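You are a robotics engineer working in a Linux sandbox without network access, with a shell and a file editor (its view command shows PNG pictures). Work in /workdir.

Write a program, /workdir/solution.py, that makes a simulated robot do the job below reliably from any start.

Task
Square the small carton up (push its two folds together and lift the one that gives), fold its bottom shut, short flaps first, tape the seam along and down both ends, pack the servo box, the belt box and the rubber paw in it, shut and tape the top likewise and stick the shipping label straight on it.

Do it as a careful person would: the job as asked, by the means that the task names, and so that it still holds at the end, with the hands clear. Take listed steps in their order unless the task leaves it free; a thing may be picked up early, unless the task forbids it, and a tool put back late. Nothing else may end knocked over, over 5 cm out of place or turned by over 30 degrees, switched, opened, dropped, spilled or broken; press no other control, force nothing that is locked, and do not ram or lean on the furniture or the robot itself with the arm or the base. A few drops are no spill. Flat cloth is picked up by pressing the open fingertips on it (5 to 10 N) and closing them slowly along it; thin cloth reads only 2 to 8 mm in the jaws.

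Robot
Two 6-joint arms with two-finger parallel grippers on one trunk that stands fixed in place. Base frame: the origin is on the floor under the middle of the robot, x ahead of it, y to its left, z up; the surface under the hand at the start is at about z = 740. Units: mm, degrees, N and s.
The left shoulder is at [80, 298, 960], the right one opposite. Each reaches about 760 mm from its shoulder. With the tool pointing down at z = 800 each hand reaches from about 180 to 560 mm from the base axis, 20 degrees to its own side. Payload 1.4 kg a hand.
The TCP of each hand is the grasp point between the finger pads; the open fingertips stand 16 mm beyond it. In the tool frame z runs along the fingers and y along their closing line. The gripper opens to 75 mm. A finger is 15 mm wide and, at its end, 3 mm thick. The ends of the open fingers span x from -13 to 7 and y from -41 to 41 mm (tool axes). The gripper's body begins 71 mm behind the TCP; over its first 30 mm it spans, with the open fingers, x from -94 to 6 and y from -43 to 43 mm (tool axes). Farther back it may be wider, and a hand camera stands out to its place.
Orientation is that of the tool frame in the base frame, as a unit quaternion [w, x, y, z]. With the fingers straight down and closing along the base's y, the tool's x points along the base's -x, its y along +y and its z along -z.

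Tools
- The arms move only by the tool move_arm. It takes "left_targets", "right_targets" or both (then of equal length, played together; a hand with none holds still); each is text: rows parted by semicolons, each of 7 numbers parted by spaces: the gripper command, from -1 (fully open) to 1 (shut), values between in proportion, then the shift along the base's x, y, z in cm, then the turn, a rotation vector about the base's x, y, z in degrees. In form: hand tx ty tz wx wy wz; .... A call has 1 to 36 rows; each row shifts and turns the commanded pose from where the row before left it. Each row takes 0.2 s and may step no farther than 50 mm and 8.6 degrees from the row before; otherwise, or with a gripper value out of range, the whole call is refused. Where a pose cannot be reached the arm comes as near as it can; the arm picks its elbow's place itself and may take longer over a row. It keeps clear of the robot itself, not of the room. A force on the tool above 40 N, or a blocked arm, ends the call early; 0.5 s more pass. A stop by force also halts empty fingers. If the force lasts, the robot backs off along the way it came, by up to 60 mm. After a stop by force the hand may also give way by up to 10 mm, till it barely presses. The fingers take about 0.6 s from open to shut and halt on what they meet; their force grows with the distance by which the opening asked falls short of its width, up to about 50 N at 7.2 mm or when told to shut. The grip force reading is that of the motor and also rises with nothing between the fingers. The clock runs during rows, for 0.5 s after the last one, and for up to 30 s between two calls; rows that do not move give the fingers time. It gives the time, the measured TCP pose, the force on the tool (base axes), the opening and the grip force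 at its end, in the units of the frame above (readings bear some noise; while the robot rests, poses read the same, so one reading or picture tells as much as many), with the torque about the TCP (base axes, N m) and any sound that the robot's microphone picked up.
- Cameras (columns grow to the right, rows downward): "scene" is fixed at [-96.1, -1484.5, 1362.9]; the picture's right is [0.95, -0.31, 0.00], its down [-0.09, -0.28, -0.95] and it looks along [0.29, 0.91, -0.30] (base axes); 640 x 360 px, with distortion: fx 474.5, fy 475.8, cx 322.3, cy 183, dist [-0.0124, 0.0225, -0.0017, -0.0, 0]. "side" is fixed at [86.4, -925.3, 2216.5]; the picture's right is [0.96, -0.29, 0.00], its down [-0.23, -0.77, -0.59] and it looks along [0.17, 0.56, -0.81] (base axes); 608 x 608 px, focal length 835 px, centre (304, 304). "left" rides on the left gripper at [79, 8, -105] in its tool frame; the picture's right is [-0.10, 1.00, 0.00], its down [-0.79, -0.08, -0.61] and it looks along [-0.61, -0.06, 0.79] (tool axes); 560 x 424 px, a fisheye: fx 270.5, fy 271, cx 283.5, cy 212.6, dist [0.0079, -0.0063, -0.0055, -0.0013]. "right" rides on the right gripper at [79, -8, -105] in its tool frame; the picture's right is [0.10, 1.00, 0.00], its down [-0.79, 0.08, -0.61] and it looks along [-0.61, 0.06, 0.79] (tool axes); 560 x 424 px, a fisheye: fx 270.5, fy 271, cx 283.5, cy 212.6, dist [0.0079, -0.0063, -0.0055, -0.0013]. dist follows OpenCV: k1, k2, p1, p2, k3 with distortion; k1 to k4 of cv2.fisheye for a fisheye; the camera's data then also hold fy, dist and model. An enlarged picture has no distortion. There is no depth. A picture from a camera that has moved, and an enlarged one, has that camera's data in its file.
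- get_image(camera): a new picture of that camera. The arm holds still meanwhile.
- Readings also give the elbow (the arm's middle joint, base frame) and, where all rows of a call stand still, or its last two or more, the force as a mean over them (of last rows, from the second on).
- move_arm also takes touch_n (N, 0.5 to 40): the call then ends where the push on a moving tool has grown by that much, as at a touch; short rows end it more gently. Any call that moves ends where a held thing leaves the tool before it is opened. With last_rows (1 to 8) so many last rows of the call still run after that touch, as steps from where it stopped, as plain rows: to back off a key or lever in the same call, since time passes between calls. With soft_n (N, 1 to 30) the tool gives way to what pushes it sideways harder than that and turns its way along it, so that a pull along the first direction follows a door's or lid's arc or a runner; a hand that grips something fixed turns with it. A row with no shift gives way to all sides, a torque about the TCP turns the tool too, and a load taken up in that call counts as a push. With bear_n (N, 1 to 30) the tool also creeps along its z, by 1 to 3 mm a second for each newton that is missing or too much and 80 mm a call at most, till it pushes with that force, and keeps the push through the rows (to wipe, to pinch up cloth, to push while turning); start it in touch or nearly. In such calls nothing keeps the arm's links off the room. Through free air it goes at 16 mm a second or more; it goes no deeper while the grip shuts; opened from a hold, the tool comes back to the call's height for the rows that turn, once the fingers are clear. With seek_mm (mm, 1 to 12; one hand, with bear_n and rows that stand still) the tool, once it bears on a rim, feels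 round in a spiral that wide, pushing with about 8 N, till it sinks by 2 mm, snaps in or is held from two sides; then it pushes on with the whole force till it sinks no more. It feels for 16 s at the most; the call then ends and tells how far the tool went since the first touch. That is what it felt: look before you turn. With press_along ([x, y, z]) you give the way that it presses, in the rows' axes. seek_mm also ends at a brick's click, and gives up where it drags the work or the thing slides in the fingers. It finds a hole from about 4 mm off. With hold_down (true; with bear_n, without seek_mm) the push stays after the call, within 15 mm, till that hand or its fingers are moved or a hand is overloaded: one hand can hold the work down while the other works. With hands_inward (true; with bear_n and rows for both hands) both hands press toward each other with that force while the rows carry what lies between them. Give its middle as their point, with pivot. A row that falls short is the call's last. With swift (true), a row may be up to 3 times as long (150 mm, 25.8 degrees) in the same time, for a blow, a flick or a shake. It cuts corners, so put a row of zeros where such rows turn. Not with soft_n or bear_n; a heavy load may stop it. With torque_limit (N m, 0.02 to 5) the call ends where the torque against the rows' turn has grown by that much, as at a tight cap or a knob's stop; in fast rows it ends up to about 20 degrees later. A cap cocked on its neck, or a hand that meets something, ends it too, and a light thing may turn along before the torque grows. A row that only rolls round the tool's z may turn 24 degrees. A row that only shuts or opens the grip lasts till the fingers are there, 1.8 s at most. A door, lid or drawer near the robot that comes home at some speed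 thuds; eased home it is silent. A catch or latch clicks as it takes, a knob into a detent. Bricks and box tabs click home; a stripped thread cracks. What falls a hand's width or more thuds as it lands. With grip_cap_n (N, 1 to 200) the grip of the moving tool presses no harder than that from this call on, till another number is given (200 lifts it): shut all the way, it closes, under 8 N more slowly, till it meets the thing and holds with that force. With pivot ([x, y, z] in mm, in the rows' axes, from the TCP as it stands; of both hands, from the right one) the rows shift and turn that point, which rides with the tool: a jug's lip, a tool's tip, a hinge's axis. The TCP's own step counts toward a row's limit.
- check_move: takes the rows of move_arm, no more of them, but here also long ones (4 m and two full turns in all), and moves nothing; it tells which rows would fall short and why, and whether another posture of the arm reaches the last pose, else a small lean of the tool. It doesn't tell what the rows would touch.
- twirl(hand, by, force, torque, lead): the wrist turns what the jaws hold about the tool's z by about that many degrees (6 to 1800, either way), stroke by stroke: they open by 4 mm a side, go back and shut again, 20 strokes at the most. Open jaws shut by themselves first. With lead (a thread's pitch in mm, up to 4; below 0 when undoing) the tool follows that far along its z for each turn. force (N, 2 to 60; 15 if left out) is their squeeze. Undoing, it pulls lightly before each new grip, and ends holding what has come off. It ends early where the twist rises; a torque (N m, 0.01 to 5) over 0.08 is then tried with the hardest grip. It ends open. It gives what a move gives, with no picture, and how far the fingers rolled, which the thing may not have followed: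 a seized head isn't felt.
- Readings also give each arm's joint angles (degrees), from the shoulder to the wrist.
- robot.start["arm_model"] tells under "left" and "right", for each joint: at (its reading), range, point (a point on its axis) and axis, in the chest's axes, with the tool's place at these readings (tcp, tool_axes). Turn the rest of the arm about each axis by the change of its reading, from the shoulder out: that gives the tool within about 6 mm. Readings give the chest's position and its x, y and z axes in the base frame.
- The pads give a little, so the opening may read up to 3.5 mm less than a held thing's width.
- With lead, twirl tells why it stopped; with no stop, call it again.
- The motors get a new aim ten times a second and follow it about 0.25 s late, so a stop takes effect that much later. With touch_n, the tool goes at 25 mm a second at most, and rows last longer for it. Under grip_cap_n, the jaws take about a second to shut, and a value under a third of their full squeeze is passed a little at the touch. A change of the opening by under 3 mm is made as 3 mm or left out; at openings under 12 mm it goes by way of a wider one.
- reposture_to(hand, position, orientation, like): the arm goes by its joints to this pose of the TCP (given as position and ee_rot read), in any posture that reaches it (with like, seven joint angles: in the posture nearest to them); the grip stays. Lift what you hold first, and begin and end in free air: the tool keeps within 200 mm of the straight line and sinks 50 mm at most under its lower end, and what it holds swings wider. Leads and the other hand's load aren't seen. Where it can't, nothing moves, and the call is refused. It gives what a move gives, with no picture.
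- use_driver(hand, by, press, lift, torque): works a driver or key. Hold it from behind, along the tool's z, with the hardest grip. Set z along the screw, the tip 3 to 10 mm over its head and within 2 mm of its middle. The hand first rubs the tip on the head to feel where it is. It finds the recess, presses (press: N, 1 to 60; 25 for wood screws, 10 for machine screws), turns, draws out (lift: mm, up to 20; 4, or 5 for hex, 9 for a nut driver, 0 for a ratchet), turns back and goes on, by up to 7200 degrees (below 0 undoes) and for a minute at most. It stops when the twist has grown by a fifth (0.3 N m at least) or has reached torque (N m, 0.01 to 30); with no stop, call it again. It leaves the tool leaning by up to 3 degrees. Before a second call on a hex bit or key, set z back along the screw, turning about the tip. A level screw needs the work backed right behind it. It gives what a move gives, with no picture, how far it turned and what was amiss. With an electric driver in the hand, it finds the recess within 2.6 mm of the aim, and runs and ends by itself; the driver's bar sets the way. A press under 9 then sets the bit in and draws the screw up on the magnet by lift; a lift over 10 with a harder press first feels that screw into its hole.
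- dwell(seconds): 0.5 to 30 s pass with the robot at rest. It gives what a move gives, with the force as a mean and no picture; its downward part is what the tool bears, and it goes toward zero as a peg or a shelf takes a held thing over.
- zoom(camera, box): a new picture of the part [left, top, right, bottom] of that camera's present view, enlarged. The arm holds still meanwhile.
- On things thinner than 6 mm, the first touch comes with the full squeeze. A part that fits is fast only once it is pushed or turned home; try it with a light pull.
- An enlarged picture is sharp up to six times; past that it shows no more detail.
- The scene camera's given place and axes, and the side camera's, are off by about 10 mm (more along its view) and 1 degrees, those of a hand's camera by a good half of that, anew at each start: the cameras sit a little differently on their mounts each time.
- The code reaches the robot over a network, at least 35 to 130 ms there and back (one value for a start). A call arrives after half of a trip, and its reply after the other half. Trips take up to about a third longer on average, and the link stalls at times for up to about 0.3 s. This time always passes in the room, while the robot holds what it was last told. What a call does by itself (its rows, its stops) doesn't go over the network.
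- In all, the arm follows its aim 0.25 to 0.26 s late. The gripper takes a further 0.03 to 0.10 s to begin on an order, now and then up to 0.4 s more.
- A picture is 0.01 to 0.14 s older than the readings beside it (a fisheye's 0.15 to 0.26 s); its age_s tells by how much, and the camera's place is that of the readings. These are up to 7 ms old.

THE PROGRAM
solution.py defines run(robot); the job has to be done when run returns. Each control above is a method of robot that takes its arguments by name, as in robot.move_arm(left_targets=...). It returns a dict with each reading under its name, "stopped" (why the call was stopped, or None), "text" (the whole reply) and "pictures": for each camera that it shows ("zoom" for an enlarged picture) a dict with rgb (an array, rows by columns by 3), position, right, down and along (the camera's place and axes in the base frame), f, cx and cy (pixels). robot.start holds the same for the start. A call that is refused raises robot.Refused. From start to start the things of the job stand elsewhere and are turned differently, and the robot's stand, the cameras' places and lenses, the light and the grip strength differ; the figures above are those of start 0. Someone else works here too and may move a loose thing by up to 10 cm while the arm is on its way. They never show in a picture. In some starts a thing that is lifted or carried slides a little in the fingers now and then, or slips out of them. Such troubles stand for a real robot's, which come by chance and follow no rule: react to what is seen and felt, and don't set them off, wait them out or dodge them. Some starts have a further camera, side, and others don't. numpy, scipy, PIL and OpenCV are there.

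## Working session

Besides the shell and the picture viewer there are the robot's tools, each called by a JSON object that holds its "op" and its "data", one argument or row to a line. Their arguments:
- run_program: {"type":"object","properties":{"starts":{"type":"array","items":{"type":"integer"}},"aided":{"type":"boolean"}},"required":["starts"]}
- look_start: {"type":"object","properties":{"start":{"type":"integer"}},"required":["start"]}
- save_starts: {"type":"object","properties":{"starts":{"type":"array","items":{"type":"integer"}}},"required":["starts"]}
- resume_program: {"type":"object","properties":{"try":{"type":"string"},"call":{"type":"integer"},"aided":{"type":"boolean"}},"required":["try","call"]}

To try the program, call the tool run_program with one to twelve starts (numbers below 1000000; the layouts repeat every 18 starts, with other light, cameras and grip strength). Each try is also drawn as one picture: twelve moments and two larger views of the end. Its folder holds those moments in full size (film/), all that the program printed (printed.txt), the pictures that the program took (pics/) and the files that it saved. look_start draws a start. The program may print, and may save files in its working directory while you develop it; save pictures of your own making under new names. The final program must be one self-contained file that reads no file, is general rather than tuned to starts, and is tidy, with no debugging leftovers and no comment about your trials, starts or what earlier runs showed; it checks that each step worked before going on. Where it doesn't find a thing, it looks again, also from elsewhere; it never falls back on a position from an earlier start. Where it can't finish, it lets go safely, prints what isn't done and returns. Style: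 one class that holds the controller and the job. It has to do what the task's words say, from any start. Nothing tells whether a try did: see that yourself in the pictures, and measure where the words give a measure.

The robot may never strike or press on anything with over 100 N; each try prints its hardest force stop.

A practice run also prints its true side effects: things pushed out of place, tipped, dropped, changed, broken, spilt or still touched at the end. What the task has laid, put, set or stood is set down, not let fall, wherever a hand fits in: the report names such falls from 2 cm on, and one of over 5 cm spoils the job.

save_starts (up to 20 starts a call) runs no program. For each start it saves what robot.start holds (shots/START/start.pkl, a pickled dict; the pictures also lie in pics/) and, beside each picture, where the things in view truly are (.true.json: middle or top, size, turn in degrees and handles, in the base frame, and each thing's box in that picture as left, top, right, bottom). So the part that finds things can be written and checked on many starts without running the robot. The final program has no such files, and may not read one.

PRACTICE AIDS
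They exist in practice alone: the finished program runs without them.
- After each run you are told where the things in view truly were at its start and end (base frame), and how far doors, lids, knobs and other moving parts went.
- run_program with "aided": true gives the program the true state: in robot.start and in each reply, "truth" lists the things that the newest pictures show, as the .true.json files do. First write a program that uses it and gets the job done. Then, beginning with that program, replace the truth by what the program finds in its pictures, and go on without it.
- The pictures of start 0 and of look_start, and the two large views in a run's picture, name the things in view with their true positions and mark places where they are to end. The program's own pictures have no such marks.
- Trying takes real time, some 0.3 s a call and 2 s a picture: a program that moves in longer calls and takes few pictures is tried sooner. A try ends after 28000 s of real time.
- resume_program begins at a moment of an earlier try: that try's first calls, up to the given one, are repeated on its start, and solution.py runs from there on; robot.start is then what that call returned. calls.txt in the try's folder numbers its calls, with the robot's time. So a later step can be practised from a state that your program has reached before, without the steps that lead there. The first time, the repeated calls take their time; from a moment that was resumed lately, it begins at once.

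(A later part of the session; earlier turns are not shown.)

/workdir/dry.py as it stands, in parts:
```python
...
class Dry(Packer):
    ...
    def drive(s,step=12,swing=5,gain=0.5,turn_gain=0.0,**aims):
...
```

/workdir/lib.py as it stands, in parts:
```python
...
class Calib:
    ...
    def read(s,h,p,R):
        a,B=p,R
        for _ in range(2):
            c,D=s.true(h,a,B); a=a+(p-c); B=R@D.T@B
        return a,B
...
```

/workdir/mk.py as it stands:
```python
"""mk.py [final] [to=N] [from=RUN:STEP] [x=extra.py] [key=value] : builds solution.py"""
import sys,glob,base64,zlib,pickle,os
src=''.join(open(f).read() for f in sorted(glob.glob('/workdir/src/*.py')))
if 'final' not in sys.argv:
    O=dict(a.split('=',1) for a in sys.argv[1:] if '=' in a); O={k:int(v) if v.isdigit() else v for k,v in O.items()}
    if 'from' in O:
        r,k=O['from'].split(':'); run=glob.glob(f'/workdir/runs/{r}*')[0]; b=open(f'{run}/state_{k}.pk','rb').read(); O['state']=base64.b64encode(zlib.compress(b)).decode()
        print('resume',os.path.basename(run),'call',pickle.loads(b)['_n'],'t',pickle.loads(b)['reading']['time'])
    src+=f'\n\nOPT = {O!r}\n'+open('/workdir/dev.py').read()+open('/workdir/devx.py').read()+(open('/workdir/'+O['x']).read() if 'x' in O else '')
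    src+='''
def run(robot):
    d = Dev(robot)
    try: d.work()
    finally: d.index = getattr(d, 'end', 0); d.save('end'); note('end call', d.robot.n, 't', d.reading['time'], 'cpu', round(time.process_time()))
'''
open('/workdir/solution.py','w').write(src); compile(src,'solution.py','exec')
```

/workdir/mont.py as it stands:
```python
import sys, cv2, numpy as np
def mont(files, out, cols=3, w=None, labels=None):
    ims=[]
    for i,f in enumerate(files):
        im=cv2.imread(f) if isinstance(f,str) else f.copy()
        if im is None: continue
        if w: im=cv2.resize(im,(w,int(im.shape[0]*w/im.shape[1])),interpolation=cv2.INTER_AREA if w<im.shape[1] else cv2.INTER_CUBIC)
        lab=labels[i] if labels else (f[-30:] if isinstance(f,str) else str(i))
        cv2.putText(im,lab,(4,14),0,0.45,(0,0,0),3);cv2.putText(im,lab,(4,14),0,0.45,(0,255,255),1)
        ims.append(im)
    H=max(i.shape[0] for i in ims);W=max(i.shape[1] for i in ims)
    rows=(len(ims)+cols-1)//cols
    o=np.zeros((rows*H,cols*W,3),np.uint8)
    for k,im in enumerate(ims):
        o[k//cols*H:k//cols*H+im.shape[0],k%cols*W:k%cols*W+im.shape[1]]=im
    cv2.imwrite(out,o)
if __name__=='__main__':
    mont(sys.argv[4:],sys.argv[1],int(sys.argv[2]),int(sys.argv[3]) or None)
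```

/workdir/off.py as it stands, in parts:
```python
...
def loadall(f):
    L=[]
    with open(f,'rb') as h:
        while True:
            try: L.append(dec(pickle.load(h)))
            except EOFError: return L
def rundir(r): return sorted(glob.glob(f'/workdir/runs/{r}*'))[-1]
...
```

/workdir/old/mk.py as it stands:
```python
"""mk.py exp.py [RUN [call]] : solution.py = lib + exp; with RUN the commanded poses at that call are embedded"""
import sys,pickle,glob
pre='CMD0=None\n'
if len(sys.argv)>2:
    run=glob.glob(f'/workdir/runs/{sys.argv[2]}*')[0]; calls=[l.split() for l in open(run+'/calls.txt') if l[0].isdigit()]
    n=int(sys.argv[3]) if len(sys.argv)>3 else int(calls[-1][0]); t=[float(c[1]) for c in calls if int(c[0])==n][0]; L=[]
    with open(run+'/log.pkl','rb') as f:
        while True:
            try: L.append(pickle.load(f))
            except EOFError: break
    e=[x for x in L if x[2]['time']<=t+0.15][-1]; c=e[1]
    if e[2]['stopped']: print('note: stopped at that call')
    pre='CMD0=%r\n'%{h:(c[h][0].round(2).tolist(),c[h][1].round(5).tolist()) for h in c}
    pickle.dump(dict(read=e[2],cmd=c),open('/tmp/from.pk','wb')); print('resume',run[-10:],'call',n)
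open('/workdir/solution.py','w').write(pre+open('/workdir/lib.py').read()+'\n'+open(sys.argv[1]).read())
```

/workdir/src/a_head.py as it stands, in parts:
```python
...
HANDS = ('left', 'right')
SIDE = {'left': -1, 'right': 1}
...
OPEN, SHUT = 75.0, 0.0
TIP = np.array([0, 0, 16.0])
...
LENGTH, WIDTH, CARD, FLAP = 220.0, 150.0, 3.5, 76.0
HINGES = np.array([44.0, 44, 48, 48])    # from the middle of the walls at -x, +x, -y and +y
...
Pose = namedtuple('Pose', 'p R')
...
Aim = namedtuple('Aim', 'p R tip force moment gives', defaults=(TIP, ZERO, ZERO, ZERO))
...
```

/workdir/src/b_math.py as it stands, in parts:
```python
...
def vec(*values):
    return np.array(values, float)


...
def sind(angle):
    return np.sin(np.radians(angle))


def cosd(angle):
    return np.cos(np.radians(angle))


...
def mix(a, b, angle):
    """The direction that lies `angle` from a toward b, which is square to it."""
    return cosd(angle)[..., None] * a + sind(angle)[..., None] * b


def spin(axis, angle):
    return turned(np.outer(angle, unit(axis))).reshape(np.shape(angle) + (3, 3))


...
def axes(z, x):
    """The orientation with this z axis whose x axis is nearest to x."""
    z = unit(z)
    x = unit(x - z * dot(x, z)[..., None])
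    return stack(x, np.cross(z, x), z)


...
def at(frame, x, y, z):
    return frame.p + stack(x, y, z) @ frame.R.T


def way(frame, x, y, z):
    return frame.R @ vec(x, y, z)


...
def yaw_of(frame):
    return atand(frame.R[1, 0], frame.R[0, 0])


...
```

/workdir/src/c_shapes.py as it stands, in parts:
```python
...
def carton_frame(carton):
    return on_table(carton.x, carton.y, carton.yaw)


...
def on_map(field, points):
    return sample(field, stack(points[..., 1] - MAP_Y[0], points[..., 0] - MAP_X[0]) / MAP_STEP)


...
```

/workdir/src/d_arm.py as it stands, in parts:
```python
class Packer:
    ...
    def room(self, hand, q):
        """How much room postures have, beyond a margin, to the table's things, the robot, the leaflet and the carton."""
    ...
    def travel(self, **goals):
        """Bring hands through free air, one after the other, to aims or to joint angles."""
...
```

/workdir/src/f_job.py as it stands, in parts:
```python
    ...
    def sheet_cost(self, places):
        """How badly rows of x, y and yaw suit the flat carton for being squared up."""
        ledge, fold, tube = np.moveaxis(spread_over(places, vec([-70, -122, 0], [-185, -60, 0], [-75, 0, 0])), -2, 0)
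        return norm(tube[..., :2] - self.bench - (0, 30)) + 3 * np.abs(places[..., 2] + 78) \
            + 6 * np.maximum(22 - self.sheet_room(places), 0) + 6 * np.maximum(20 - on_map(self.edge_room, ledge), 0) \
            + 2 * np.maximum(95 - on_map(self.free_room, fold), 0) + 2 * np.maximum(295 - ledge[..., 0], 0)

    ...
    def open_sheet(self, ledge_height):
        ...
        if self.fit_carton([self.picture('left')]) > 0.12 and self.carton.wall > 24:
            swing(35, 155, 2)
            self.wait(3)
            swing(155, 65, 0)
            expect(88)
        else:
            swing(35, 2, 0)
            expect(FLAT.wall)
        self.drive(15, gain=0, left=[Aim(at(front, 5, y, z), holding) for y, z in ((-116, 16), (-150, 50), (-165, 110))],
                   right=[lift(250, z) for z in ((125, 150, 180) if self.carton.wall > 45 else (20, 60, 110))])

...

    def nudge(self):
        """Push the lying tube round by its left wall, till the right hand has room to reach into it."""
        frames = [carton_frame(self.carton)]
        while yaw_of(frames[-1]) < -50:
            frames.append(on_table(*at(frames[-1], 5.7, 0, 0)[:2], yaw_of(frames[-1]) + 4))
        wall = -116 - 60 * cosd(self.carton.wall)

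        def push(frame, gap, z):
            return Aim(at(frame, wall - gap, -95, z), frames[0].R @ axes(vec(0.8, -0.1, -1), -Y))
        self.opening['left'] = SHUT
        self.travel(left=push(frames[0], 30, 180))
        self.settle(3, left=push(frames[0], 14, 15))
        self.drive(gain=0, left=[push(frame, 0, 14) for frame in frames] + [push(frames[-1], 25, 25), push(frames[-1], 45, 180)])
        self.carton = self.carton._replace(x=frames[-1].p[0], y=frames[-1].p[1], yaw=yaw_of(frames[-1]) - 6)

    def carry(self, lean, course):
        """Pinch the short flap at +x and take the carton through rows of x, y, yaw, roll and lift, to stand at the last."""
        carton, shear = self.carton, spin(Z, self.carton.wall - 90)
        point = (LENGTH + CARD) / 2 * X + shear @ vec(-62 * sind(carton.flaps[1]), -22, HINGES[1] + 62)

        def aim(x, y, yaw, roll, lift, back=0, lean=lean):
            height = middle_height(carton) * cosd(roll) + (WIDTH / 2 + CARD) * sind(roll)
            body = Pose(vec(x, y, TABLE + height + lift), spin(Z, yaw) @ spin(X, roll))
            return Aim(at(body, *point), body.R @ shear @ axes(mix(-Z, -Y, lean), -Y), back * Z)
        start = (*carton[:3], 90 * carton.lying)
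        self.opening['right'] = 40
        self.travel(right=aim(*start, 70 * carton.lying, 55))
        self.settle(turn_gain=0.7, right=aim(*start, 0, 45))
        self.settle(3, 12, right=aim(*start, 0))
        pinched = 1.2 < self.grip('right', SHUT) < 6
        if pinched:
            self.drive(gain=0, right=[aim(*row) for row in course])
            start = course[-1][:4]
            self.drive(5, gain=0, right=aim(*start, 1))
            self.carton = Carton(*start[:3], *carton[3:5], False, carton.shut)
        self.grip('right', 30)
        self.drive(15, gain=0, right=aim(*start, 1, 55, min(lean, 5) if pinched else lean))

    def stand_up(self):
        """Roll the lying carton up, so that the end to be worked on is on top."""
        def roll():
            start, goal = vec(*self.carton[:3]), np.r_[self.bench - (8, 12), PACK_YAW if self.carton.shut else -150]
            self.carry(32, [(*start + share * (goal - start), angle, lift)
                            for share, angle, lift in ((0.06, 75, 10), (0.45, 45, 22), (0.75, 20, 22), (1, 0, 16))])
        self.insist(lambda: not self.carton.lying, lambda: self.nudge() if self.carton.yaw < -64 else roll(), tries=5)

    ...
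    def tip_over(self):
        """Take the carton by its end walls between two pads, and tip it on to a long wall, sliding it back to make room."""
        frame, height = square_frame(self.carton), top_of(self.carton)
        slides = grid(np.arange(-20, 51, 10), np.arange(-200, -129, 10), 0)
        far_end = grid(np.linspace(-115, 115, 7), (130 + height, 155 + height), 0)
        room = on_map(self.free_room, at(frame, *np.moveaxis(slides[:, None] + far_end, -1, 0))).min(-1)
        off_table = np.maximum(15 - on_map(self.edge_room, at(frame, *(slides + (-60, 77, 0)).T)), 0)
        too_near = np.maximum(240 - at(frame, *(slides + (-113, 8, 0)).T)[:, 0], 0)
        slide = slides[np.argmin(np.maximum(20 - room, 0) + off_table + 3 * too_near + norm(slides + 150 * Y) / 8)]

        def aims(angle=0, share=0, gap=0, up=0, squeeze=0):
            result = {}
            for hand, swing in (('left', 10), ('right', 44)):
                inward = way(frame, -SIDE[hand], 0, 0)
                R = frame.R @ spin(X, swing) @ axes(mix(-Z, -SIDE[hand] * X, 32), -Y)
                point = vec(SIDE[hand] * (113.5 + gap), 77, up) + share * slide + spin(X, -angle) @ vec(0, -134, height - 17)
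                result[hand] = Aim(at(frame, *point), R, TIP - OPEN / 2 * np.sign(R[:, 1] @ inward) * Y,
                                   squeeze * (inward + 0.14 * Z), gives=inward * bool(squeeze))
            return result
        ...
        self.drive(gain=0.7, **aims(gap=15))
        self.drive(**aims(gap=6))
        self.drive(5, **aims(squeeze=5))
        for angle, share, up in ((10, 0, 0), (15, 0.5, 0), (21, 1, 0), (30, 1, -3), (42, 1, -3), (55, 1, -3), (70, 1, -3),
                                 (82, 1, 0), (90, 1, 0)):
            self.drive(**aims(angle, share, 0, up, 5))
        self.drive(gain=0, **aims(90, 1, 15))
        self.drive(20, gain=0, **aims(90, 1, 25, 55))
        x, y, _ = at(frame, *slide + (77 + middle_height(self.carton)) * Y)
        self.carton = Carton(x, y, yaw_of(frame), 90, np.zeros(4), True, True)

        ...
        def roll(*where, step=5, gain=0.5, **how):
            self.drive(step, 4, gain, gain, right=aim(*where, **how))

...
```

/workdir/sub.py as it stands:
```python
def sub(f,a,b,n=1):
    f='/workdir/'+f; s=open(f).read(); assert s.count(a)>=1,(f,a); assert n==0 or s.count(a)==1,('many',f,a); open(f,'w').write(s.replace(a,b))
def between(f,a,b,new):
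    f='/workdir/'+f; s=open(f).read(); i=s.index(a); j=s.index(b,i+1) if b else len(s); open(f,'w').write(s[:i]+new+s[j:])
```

```bash
cd /workdir; python3 - <<'E'
exec(open('/workdir/off.py').read())
for c in loadall(rundir('059')+'/calls.pk'):
    t=c['reply'].get('text','')
    if 'out of reach' in t or c['reply'].get('stopped'): print(c['n'],len(c['args']['left_targets'].split(';')),[l for l in t.split('\n') if 'reach' in l or 'joint ang' in l or 'position' in l])
E
sed -n '/^9[89]\|^1[0-4]/p' runs/059*/moves.txt | cut -c1-170
```

```text
125 33 ['left_position: [272.5, -104.7, 763.5]', 'left_joint angles: [50.1, 41.6, 0.0, 116.7, -12.4, 69.0, 64.7]', "left hand out of reach, approached as far as the arm can: row 18 (row 18: the arm would meet the robot's body; short by 7.0 mm and 0.0 degrees)", 'right_position: [360.4, -209.7, 1036.9]', 'right_joint angles: [7.9, 10.7, 0.0, 80.4, 79.8, 69.0, -16.3]', 'chest position: [0.0, 0.0, 960.0]']
100 open_sheet | l at 278 -143 758 miss 0 5 -8 lag 0 4 -7 0 0 0 F -1 3 2 w 0.0 | r at 445 -381 748 miss 1 1 -2 lag 1 0 -2 0 0 0 F -3 0 0 w 75.0 
101 open_sheet | l at 277 -138 749 miss 1 0 1 lag 1 5 -6 0 0 0 F 0 -2 -0 w 0.0 | r at 444 -380 746 miss 1 -0 0 lag 2 0 -1 0 0 0 F -3 0 1 w 75.0 
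102 open_sheet | l at 282 -137 749 miss -0 0 -2 lag 1 5 -7 0 0 0 F 0 0 1 w 0.0 
103 open_sheet | l at 287 -136 747 miss -1 0 -0 lag 1 5 -8 0 0 0 F -0 -0 1 w 0.0 
104 open_sheet | l at 291 -135 747 miss -1 -0 -0 lag 1 5 -8 0 0 0 F 0 -2 2 w 0.0 
105 open_sheet | l at 294 -133 747 miss -0 -1 0 lag 1 4 -8 0 0 0 F -0 1 2 w 0.0 
106 open_sheet | l at 296 -132 746 miss 1 -2 1 lag 1 2 -7 0 0 0 F -2 2 -0 w 0.0 
107 open_sheet | l at 301 -132 747 miss 0 -1 0 lag 2 2 -7 0 0 0 F -1 4 -0 w 0.0 
108 open_sheet | l at 304 -133 747 miss 1 0 -0 lag 2 2 -7 0 0 0 F -1 4 1 w 0.0 
109 open_sheet | l at 303 -133 744 miss 2 1 -1 lag 2 2 -7 0 0 0 F -2 -2 10 w 0.0 
110 open_sheet | r at 442 -361 739 miss -1 -1 2 lag 2 0 -1 0 0 0 F 4 -5 -0 w 75.0 
111 open_sheet | r at 446 -338 811 miss -11 6 9 lag 2 0 -1 0 0 0 F 1 -1 -1 w 75.0 
113 open_sheet | r at 396 -122 838 miss -10 28 -37 lag 2 0 -1 0 0 0 F 1 -11 21 w 75.0 
115 open_sheet | r at 424 -268 866 miss -1 -5 -2 lag 2 0 -1 0 0 0 F -3 1 1 w 75.0 
116 open_sheet | l at 254 -139 835 miss -1 -4 15 lag 2 2 -7 0 0 0 F 0 2 -2 w 0.0 | r at 441 -350 913 miss -0 -4 7 lag 2 0 -1 0 0 0 F 1 1 -0 w 75.0 
123 nudge | l at 300 5 760 miss -1 0 -5 lag -1 0 -4 0 0 0 F 1 0 2 w 0.0 
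124 nudge | l at 300 5 756 miss -1 0 -1 lag -1 1 -6 0 0 0 F -0 1 1 w 0.0 
125 FAILED a move ended early: out of reach
127 withdraw | l at 276 -80 848 miss 1 -0 -1 lag 0 0 0 0 0 0 F 0 -0 -2 w 16.0 
138 carry | r at 416 -304 801 miss -4 2 -4 lag -3 1 -3 0 1 0 F -1 -0 1 w 40.0 
139 carry | r at 412 -302 797 miss -0 -0 -0 lag -4 1 -3 0 1 0 F 0 0 2 w 40.0 
140 carry | r at 406 -300 797 miss 6 -2 0 lag 1 0 -3 0 1 0 F -2 -0 1 w 40.0 
141 carry | r at 411 -302 797 miss 1 0 -0 lag 1 0 -3 0 1 0 F -2 0 1 w 40.0 
143 carry | r at 322 -161 986 miss -2 -1 -0 lag 1 0 -3 0 1 0 F 1 -0 3 w 2.5 
144 carry | r at 322 -159 986 miss -3 -2 -15 lag 1 0 -3 0 1 0 F 3 -1 12 w 2.7 
146 carry | r at 322 -161 966 miss -3 -0 5 lag 1 0 -3 0 1 0 F 2 -0 2 w 29.5 
```

```bash
cd /workdir; python3 - <<'E'
from sub import *
f='src/f_job.py'
between(f,"    def nudge(self):","    def carry(self",'''    def clasp(self, course, swing):
        """Squeeze the carton's end walls between one pad of each hand, and take that line through rows of x, y, z and yaw."""
        def aims(x, y, z, yaw, gap=0, squeeze=0):
            frame, result = Pose(vec(x, y, z), spin(Z, yaw)), {}
            for hand in HANDS:
                inward = way(frame, -SIDE[hand], 0, 0)
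                R = frame.R @ spin(X, 10 if hand == 'left' else swing) @ axes(mix(-Z, -SIDE[hand] * X, 32), -Y)
                result[hand] = Aim(frame.p - (LENGTH / 2 + CARD + gap) * inward, R,
                                   TIP - OPEN / 2 * np.sign(R[:, 1] @ inward) * Y, squeeze * (inward + 0.14 * Z),
                                   gives=inward * bool(squeeze))
            return result
        above = vec(0, 0, 55, 0)
        self.opening = {hand: OPEN for hand in HANDS}
        self.travel(**aims(*course[0] + above, 20))
        self.drive(gain=0.7, **aims(*course[0], 15))
        self.drive(**aims(*course[0], 6))
        self.drive(5, **aims(*course[0], 0, 5))
        for row in course[1:]:
            self.drive(**aims(*row, 0, 5))
        self.drive(gain=0, **aims(*course[-1], 15))
        self.drive(20, gain=0, **aims(*course[-1] + above, 25))

    def swing_tube(self):
        """Turn the lying tube on the bench, so that the right hand has room to reach into it."""
        carton, lean = self.carton, (WIDTH / 2 - 17) * cosd(self.carton.wall)
        start = np.r_[at(carton_frame(carton), lean, 0, WIDTH * sind(carton.wall) - 10), carton.yaw]
        goal = np.r_[self.bench + (-5, 5), start[2], -48]
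        self.clasp([start + share * (goal - start) + (0, 0, lift, 0)
                    for share, lift in ((0, 0), (0, 10), (0.35, 10), (0.7, 10), (1, 10), (1, 0))], 30)
        self.carton = carton._replace(x=goal[0], y=goal[1], yaw=goal[3])

''')
between(f,"        def aims(angle=0, share=0","        x, y, _ = at(frame, *slide",'''        self.clasp([np.r_[at(frame, *vec(0, 77, up) + share * slide + spin(X, -angle) @ vec(0, -134, height - 17)), yaw_of(frame)]
                    for angle, share, up in ((0, 0, 0), (10, 0, 0), (15, 0.5, 0), (21, 1, 0), (30, 1, -3), (42, 1, -3),
                                             (55, 1, -3), (70, 1, -3), (82, 1, 0), (90, 1, 0))], 42)
''')
sub(f,"/ 8)]\n\n","/ 8)]\n")
sub(f,'''"""Take the carton by its end walls between two pads, and tip it on to a long wall, sliding it back to make room."""''','''"""Tip the carton on to a long wall, sliding it back on its edge to make room."""''')
sub(f,"self.nudge() if self.carton.yaw < -64 else roll()","self.swing_tube() if self.carton.yaw < -60 else roll()")
sub(f,"""        point = (LENGTH + CARD) / 2 * X + shear @ vec(-62 * sind(carton.flaps[1]), -22, HINGES[1] + 62)
""","""        reach = 74 if carton.lying else 62
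        point = (LENGTH + CARD) / 2 * X + shear @ vec(-reach * sind(carton.flaps[1]), -22, HINGES[1] + reach)
""")
sub(f,"2 * np.maximum(95 - on_map(self.free_room, fold), 0)","2 * np.maximum(70 - on_map(self.free_room, fold), 0)")
sub(f,"((-116, 16), (-150, 50), (-165, 110))","((-116, 16), (-140, 45), (-150, 110))")
sub(f,"for z in ((125, 150, 180) if","for z in ((115, 125, 140) if")
E
python3 dry.py all "[(405,-70),(425,-110),(465,-50)]"; python3 mk.py from=059:end to=8
```

```text
[405. -70.] 3:arms 35 | 4:rlean -2 | 5:rlean -2 | 6:rlean -10 | 7:arms 26 | 8:arms 6 | 9:rlean -8 | 14:arms 26 | 15:arms 5
[ 425. -110.] 3:rlean -2 arms 36 | 4:rlean -4 | 5:rlean -2 | 6:llean -2 rlean -12 | 7:arms 26 | 8:arms 6 | 9:arms 37 rlean -10 | 13:rlean -2 | 14:arms 26 | 15:arms 5
[465. -50.] 3:rlean -4 arms 29 | 4:rlean -4 | 5:rlean -8 | 6:rlean -18 | 7:arms 26 | 8:arms 6 llean -6 | 9:rlean -14 | 13:rlean -10 | 14:arms 26 | 15:arms 6
resume 059_start2 call 151 t 341.7
```

```bash
cd /workdir && wc -l src/*.py && cat src/a_head.py src/b_math.py
```

```text
   68 src/a_head.py
  280 src/b_math.py
  203 src/c_shapes.py
  258 src/d_arm.py
  136 src/e_see.py
  507 src/f_job.py
 1452 total
"""Make up, pack, tape and label a small carton with a two-armed robot.

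The arms are soft and read their poses some millimetres wrong. So the job begins with a survey, in which
the hand cameras calibrate the arms and map the table. From then on each step looks, acts and looks again.
Units are mm, degrees and N, and places are given in the base frame unless they say otherwise.
"""
from collections import namedtuple
from types import SimpleNamespace

import cv2
import numpy as np
from scipy.linalg import block_diag
from scipy.spatial.distance import cdist
from scipy.spatial.transform import Rotation

X, Y, Z = np.eye(3)
ZERO = np.zeros(3)
TABLE = 740.0

# The robot
HANDS = ('left', 'right')
SIDE = {'left': -1, 'right': 1}
OTHER = {'left': 'right', 'right': 'left'}
SHOULDER = {'left': np.array([60.0, 300, 960]), 'right': np.array([60.0, -300, 960])}
SHOULDER_LINK, UPPER_ARM, FOREARM, WRIST_LINK, ELBOW_BEND = 20.0, 264.0, 252.25, 74.0, 13.76
WRIST_TO_TCP = np.array([44.0, 0, 166.3])
JOINT_RANGE = np.array([[-148, 173], [-88, 118], [ELBOW_BEND + 8, 175], [-88, 88], [2, 178], [-118, 118]])
STIFFNESS = np.array([80, 80, 80, 11.5, 11.5, 11.5])    # N m per radian at the motors
PLAY = np.array([0, 0.04, 0.12, 0.35, 1.0, 0])          # degrees per N m that the motors do not read
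HOME = np.array([-10, 12, 95, 68, 90, -10])
OPEN, SHUT = 75.0, 0.0
TIP = np.array([0, 0, 16.0])
CAMERA = np.array([79.0, 0, -105])
GAZE = np.array([-0.3, 0, 0.954])                       # the line of sight that the fingers leave free
SURVEY_JOINTS = np.array([[0, 19, 106, 49, 131, -84], [27, 15, 119, 1, 99, -86], [24, 42, 60, 77, 78, -93],
                          [31, 40, 89, 76, 144, -101], [62, 14, 131, 62, 143, 3], [51, 31, 78, 72, 93, 103],
                          [19, 26, 93, 52, 53, 77], [-6, 16, 107, 56, 49, 78], [-31, 10, 140, -15, 43, 101]])

MAP_STEP = 5.0
MAP_X, MAP_Y = np.arange(150, 800, MAP_STEP), np.arange(-780, 500, MAP_STEP)

# The carton: inner size, the heights of its walls (the short ones are lower), and its flaps
LENGTH, WIDTH, CARD, FLAP = 220.0, 150.0, 3.5, 76.0
HINGES = np.array([44.0, 44, 48, 48])    # from the middle of the walls at -x, +x, -y and +y
SHORT, LONG = (0, 1), (3, 2)    # the flaps that the left and the right hand fold

# The tape gun as it lies on its side, with x from its handle to its roller
HUB = np.array([37.0, 11, 29])
HANDLE = np.array([-90.0, -15, 29])
ROLLER = np.array([143.0, -45, 29])
GUN_CENTRE, GUN_WEIGHT = np.array([15.0, -5, 26]), 5.0

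# The carton's heading while it is folded and taped, and while it is packed
WORK_YAW, PACK_YAW = -39.0, -132.0

Pose = namedtuple('Pose', 'p R')
Box = namedtuple('Box', 'p R half')
# The tool's point `tip` is to be at p and to exert force and moment there; along `gives` it goes where the work lets it.
Aim = namedtuple('Aim', 'p R tip force moment gives', defaults=(TIP, ZERO, ZERO, ZERO))

# The carton's middle and heading, the angle between its walls, the fold of the flaps at the end that is worked on,
# whether it lies on a long wall, and whether its other end is shut.
Carton = namedtuple('Carton', 'x y yaw wall flaps lying shut')
# A thing's parts for many guesses at once: their middles, their half axes as columns, and which of them are round.
Solids = namedtuple('Solids', 'centres halves round')

TRUNK_BEAM = Box(np.array([60.0, 0, 821]), np.eye(3), np.array([100, 400, 36]))


# ---------------------------------------------------------------------------------------------------- geometry

def vec(*values):
    return np.array(values, float)


def stack(*parts):
    """Join arrays of like or broadcastable shape along a new last axis."""
    return np.stack(np.broadcast_arrays(*parts), -1).astype(float)


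def norm(v):
    return np.linalg.norm(v, axis=-1)


def unit(v):
    return v / (norm(v)[..., None] + 1e-12)


def dot(a, b):
    return (a * b).sum(-1)


def sind(angle):
    return np.sin(np.radians(angle))


def cosd(angle):
    return np.cos(np.radians(angle))


def atand(y, x):
    return np.degrees(np.arctan2(y, x))


def wrap(angle, period=360):
    return (angle + period / 2) % period - period / 2


def heading(angle):
    return stack(cosd(angle), sind(angle), 0)


def mix(a, b, angle):
    """The direction that lies `angle` from a toward b, which is square to it."""
    return cosd(angle)[..., None] * a + sind(angle)[..., None] * b


def spin(axis, angle):
    return turned(np.outer(angle, unit(axis))).reshape(np.shape(angle) + (3, 3))


def turned(rotation_vector):
    return Rotation.from_rotvec(rotation_vector, degrees=True).as_matrix()


def rotvec(R):
    return Rotation.from_matrix(R).as_rotvec(degrees=True)


def axes(z, x):
    """The orientation with this z axis whose x axis is nearest to x."""
    z = unit(z)
    x = unit(x - z * dot(x, z)[..., None])
    return stack(x, np.cross(z, x), z)


def jaw_axes(z, closing, camera_side):
    """The tool orientation with its fingers along z, closing along that line, the camera toward that side."""
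    x = np.cross(closing, z)
    return axes(z, x if x @ camera_side > 0 else -x)


def on_table(x, y, yaw):
    return Pose(vec(x, y, TABLE), spin(Z, yaw))


def at(frame, x, y, z):
    return frame.p + stack(x, y, z) @ frame.R.T


def way(frame, x, y, z):
    return frame.R @ vec(x, y, z)


def local(frame, points):
    return (points - frame.p) @ frame.R


def yaw_of(frame):
    return atand(frame.R[1, 0], frame.R[0, 0])


def grid(*ranges):
    """All combinations of the given values, one in each row."""
    return stack(*np.meshgrid(*ranges, indexing='ij')).reshape(-1, len(ranges))


def box_gap(box, centres, radii):
    """How far the nearest of some spheres is from a box."""
    beyond = np.abs(local(box, centres)) - box.half
    return (norm(np.maximum(beyond, 0)) + np.minimum(beyond.max(-1), 0) - radii).min(-1)


# -------------------------------------------------------------------------------------------------- kinematics

def forward(hand, q):
    """The tool's pose and each joint's place and axis at the joint angles q, for one posture or many."""
    side = SIDE[hand]
    turn, shoulder, elbow, pitch, swing, roll = np.moveaxis(np.asarray(q, float), -1, 0)
    out, across = heading(side * turn), heading(side * turn + 90)
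    first = SHOULDER[hand] + 0 * out
    second = first + SHOULDER_LINK * out
    third = second + UPPER_ARM * mix(Z, out, shoulder)
    fourth = third + FOREARM * mix(Z, out, shoulder + elbow - ELBOW_BEND)
    last_link = mix(Z, out, shoulder + elbow + pitch)
    wrist = fourth + WRIST_LINK * last_link
    hinge = np.cross(across, last_link)
    z = mix(last_link, across, side * (90 - swing))
    x = mix(hinge, np.cross(z, hinge), side * roll)
    R = stack(x, np.cross(z, x), z)
    places = np.stack([first, second, third, fourth, wrist, wrist], -2)
    directions = np.stack([side * Z + 0 * out, across, across, across, side * hinge, side * z], -2)
    return Pose(wrist + R @ WRIST_TO_TCP, R), places, directions


def inverse(hand, pose):
    """The joint angles for one tool pose or many, and the degrees that are left to the nearest limit."""
    side = SIDE[hand]
    x, z = pose.R[..., 0], pose.R[..., 2]
    wrist = pose.p - pose.R @ WRIST_TO_TCP - SHOULDER[hand]
    turn = atand(wrist[..., 1], wrist[..., 0])
    out, across = heading(turn), heading(turn + 90)
    slope = atand(dot(z, out), z[..., 2]) % 360
    last_link = mix(Z, out, slope)
    span = wrist - WRIST_LINK * last_link - SHOULDER_LINK * out
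    cosine = (dot(span, span) - UPPER_ARM ** 2 - FOREARM ** 2) / (2 * UPPER_ARM * FOREARM)
    bend = np.degrees(np.arccos(np.clip(cosine, -1, 1)))
    shoulder = atand(dot(span, out), span[..., 2]) - atand(FOREARM * sind(bend), UPPER_ARM + FOREARM * cosd(bend))
    hinge = np.cross(across, last_link)
    q = stack(side * turn, shoulder, bend + ELBOW_BEND, slope - shoulder - bend - ELBOW_BEND,
              90 - side * atand(dot(z, across), dot(z, last_link)), side * atand(dot(np.cross(hinge, x), z), dot(hinge, x)))
    margin = np.minimum(q - JOINT_RANGE[:, 0], JOINT_RANGE[:, 1] - q).min(-1)
    return q, margin - 500 * np.maximum(cosine - 1, 0)


def shifted(hand, pose, change):
    """The pose that results when the joints turn by change(tool pose, joint places, joint axes)."""
    q = inverse(hand, pose)[0]
    before, places, directions = forward(hand, q)
    after = forward(hand, q + change(before, places, directions))[0]
    return Pose(pose.p + after.p - before.p, after.R @ before.R.T @ pose.R)


def droop(tool, places, directions):
    """The degrees by which each joint gives under the arm's own weight, unseen by its motor."""
    centres = [places[1:3].mean(0), places[2:4].mean(0), places[3], places[4], at(tool, -44, 0, -100)]
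    moments = np.cross(np.array(centres) - places[:, None], -9.81e-3 * Z)
    return PLAY * dot(np.triu(np.tile([1.0, 1.0, 0.4, 0.35, 0.8], (6, 1)), -1), dot(moments, directions[:, None]))


def loaded(hand, pose, point, force, moment):
    """The pose to command so that the soft arm, standing at `pose`, exerts a force at `point` and a moment."""
    def wind_up(_, places, directions):
        return np.degrees(dot(directions, np.cross(point - places, force) / 1000 + moment) / STIFFNESS)
    return shifted(hand, pose, wind_up)


def arm_spheres(hand, q, opening, load=()):
    """Centres and radii of spheres that cover an arm, its hand and the load's spheres (in tool axes)."""
    tool, places, directions = forward(hand, q)
    fingers = [(x, side * (opening / 2 + y), z, r) for side in (-1, 1) for x, y, z, r in
               ((1, 2, 10, 7), (-3, 4, -5, 11), (-7, 8, -25, 16), (-8, 14, -50, 17), (-38, 10, -50, 17))]
    body = [(x, y, -84, 22) for x in (-74, -44, -14) for y in (-30, 0, 30)]
    rest = [(-44, 0, -122, 34), (15, 0, -112, 12), (48, 0, -112, 12), (84, -8 * SIDE[hand], -112, 19)]
    held = np.array(fingers + body + rest + list(load), float)
    centres = [tool.p[..., None, :] + held[:, :3] @ np.swapaxes(tool.R, -1, -2)]
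    for joint, count in ((1, 6), (2, 7), (3, 3)):
        share = np.linspace(0, 1, count)[:, None]
        centres.append((1 - share) * places[..., [joint], :] + share * places[..., [joint + 1], :])
    centres.append(places[..., [4], :] - 45 * SIDE[hand] * directions[..., [4], :])
    return np.concatenate(centres, -2), np.r_[held[:, 3], np.full(17, 38.0)]


# ----------------------------------------------------------------------------------------------------- cameras

def distort(lens, angle):
    k, square = lens.dist, angle * angle
    return 1 + square * (k[0] + square * (k[1] + square * (k[2] + square * k[3])))


def pixels(lens, points):
    """Where a fisheye lens shows points that are given in its own axes."""
    radius = np.hypot(points[..., 0], points[..., 1]) + 1e-9
    angle = np.arctan2(radius, points[..., 2])
    return points[..., :2] * (angle * distort(lens, angle) / radius)[..., None] * lens.focal + lens.centre


def bearings(lens, uv):
    """The directions, in the camera's own axes, in which pixels look."""
    flat = (uv - lens.centre) / lens.focal
    angle = radius = norm(flat) + 1e-9
    for _ in range(6):
        angle = radius / distort(lens, angle)
    return stack(*np.moveaxis(flat, -1, 0) * np.sin(angle) / radius, np.cos(angle))


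def project(view, points):
    return pixels(view, local(view, points))


def on_level(view, uv, height):
    """The points at the given height that pixels show."""
    rays = bearings(view, uv) @ view.R.T
    return view.p + rays * ((height - view.p[2]) / rays[..., 2:])


def sample(image, uv):
    """An image's values at any array of pixel places; zero outside it."""
    flat = uv.reshape(-1, 2).astype(np.float32)
    padded = np.pad(flat, ((0, -len(flat) % 512), (0, 0))).reshape(-1, 512, 2)
    values = cv2.remap(image, padded, None, cv2.INTER_LINEAR)
    return values.reshape(-1, *image.shape[2:])[:len(flat)].reshape(uv.shape[:-1] + image.shape[2:])


def feature_tracks(views):
    """Lists of (view number, pixel) that show one and the same feature."""
    sift = cv2.SIFT_create(2000, contrastThreshold=0.012)
    found = []
    for view in views:
        keys, looks = sift.detectAndCompute(cv2.cvtColor(view.rgb, cv2.COLOR_RGB2GRAY), view.clear)
        uv = np.array([key.pt for key in keys]) - 0.25
        found.append((uv, np.sqrt(looks / looks.sum(1, keepdims=True)), bearings(view, uv)))
    parent = {}

    def root(item):
        while parent.setdefault(item, item) != item:
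            item = parent[item]
        return item

    for i, (_, looks_i, rays_i) in enumerate(found):
        for j, (_, looks_j, rays_j) in enumerate(found[:i]):
            likeness = looks_i @ looks_j.T
            planes = np.cross(unit(views[i].p - views[j].p), rays_i @ views[i].R.T)
            likeness[np.abs(planes @ views[j].R @ rays_j.T) > 0.15] = 0
            a, b = np.arange(len(likeness)), likeness.argmax(1)
            best, mutual = likeness[a, b], likeness.argmax(0)[b] == a
            likeness[a, b] = 0
            keep = mutual & (1 - best < 0.6 * (1 - likeness.max(1)))
            a, b = a[keep], b[keep]
            if len(a) < 12:
                continue
            agree = cv2.findEssentialMat(rays_i[a, :2] / rays_i[a, 2:], rays_j[b, :2] / rays_j[b, 2:], np.eye(3),
                                         cv2.RANSAC, 0.999, 1 / views[i].focal[0])[1]
            if agree is not None and agree.sum() >= 12:
                for m, n in zip(a[agree.ravel() > 0], b[agree.ravel() > 0]):
                    parent[root((i, m))] = root((j, n))
    tracks = {}
    for item in list(parent):
        tracks.setdefault(root(item), []).append(item)
    return [[(i, found[i][0][k]) for i, k in track] for track in tracks.values()
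            if len({i for i, _ in track}) == len(track)]


def sum_by(index, values, count):
    total = np.zeros((count,) + values.shape[1:])
    np.add.at(total, index, values)
    return total


def triangulate(eyes, rays, point_of, count):
    """The points where bundles of rays meet, and which of them lie sensibly in front of their cameras."""
    square = np.eye(3) - rays[:, :, None] * rays[:, None, :]
    points = np.linalg.solve(sum_by(point_of, square, count) + 1e-9 * np.eye(3),
                             sum_by(point_of, square @ eyes[..., None], count))[..., 0]
    seen = points[point_of] - eyes
    wrong = (dot(unit(seen), rays) < 0.95) | (norm(seen) < 120) | (norm(seen) > 4000)
    return points, np.bincount(point_of, wrong, count) == 0
```

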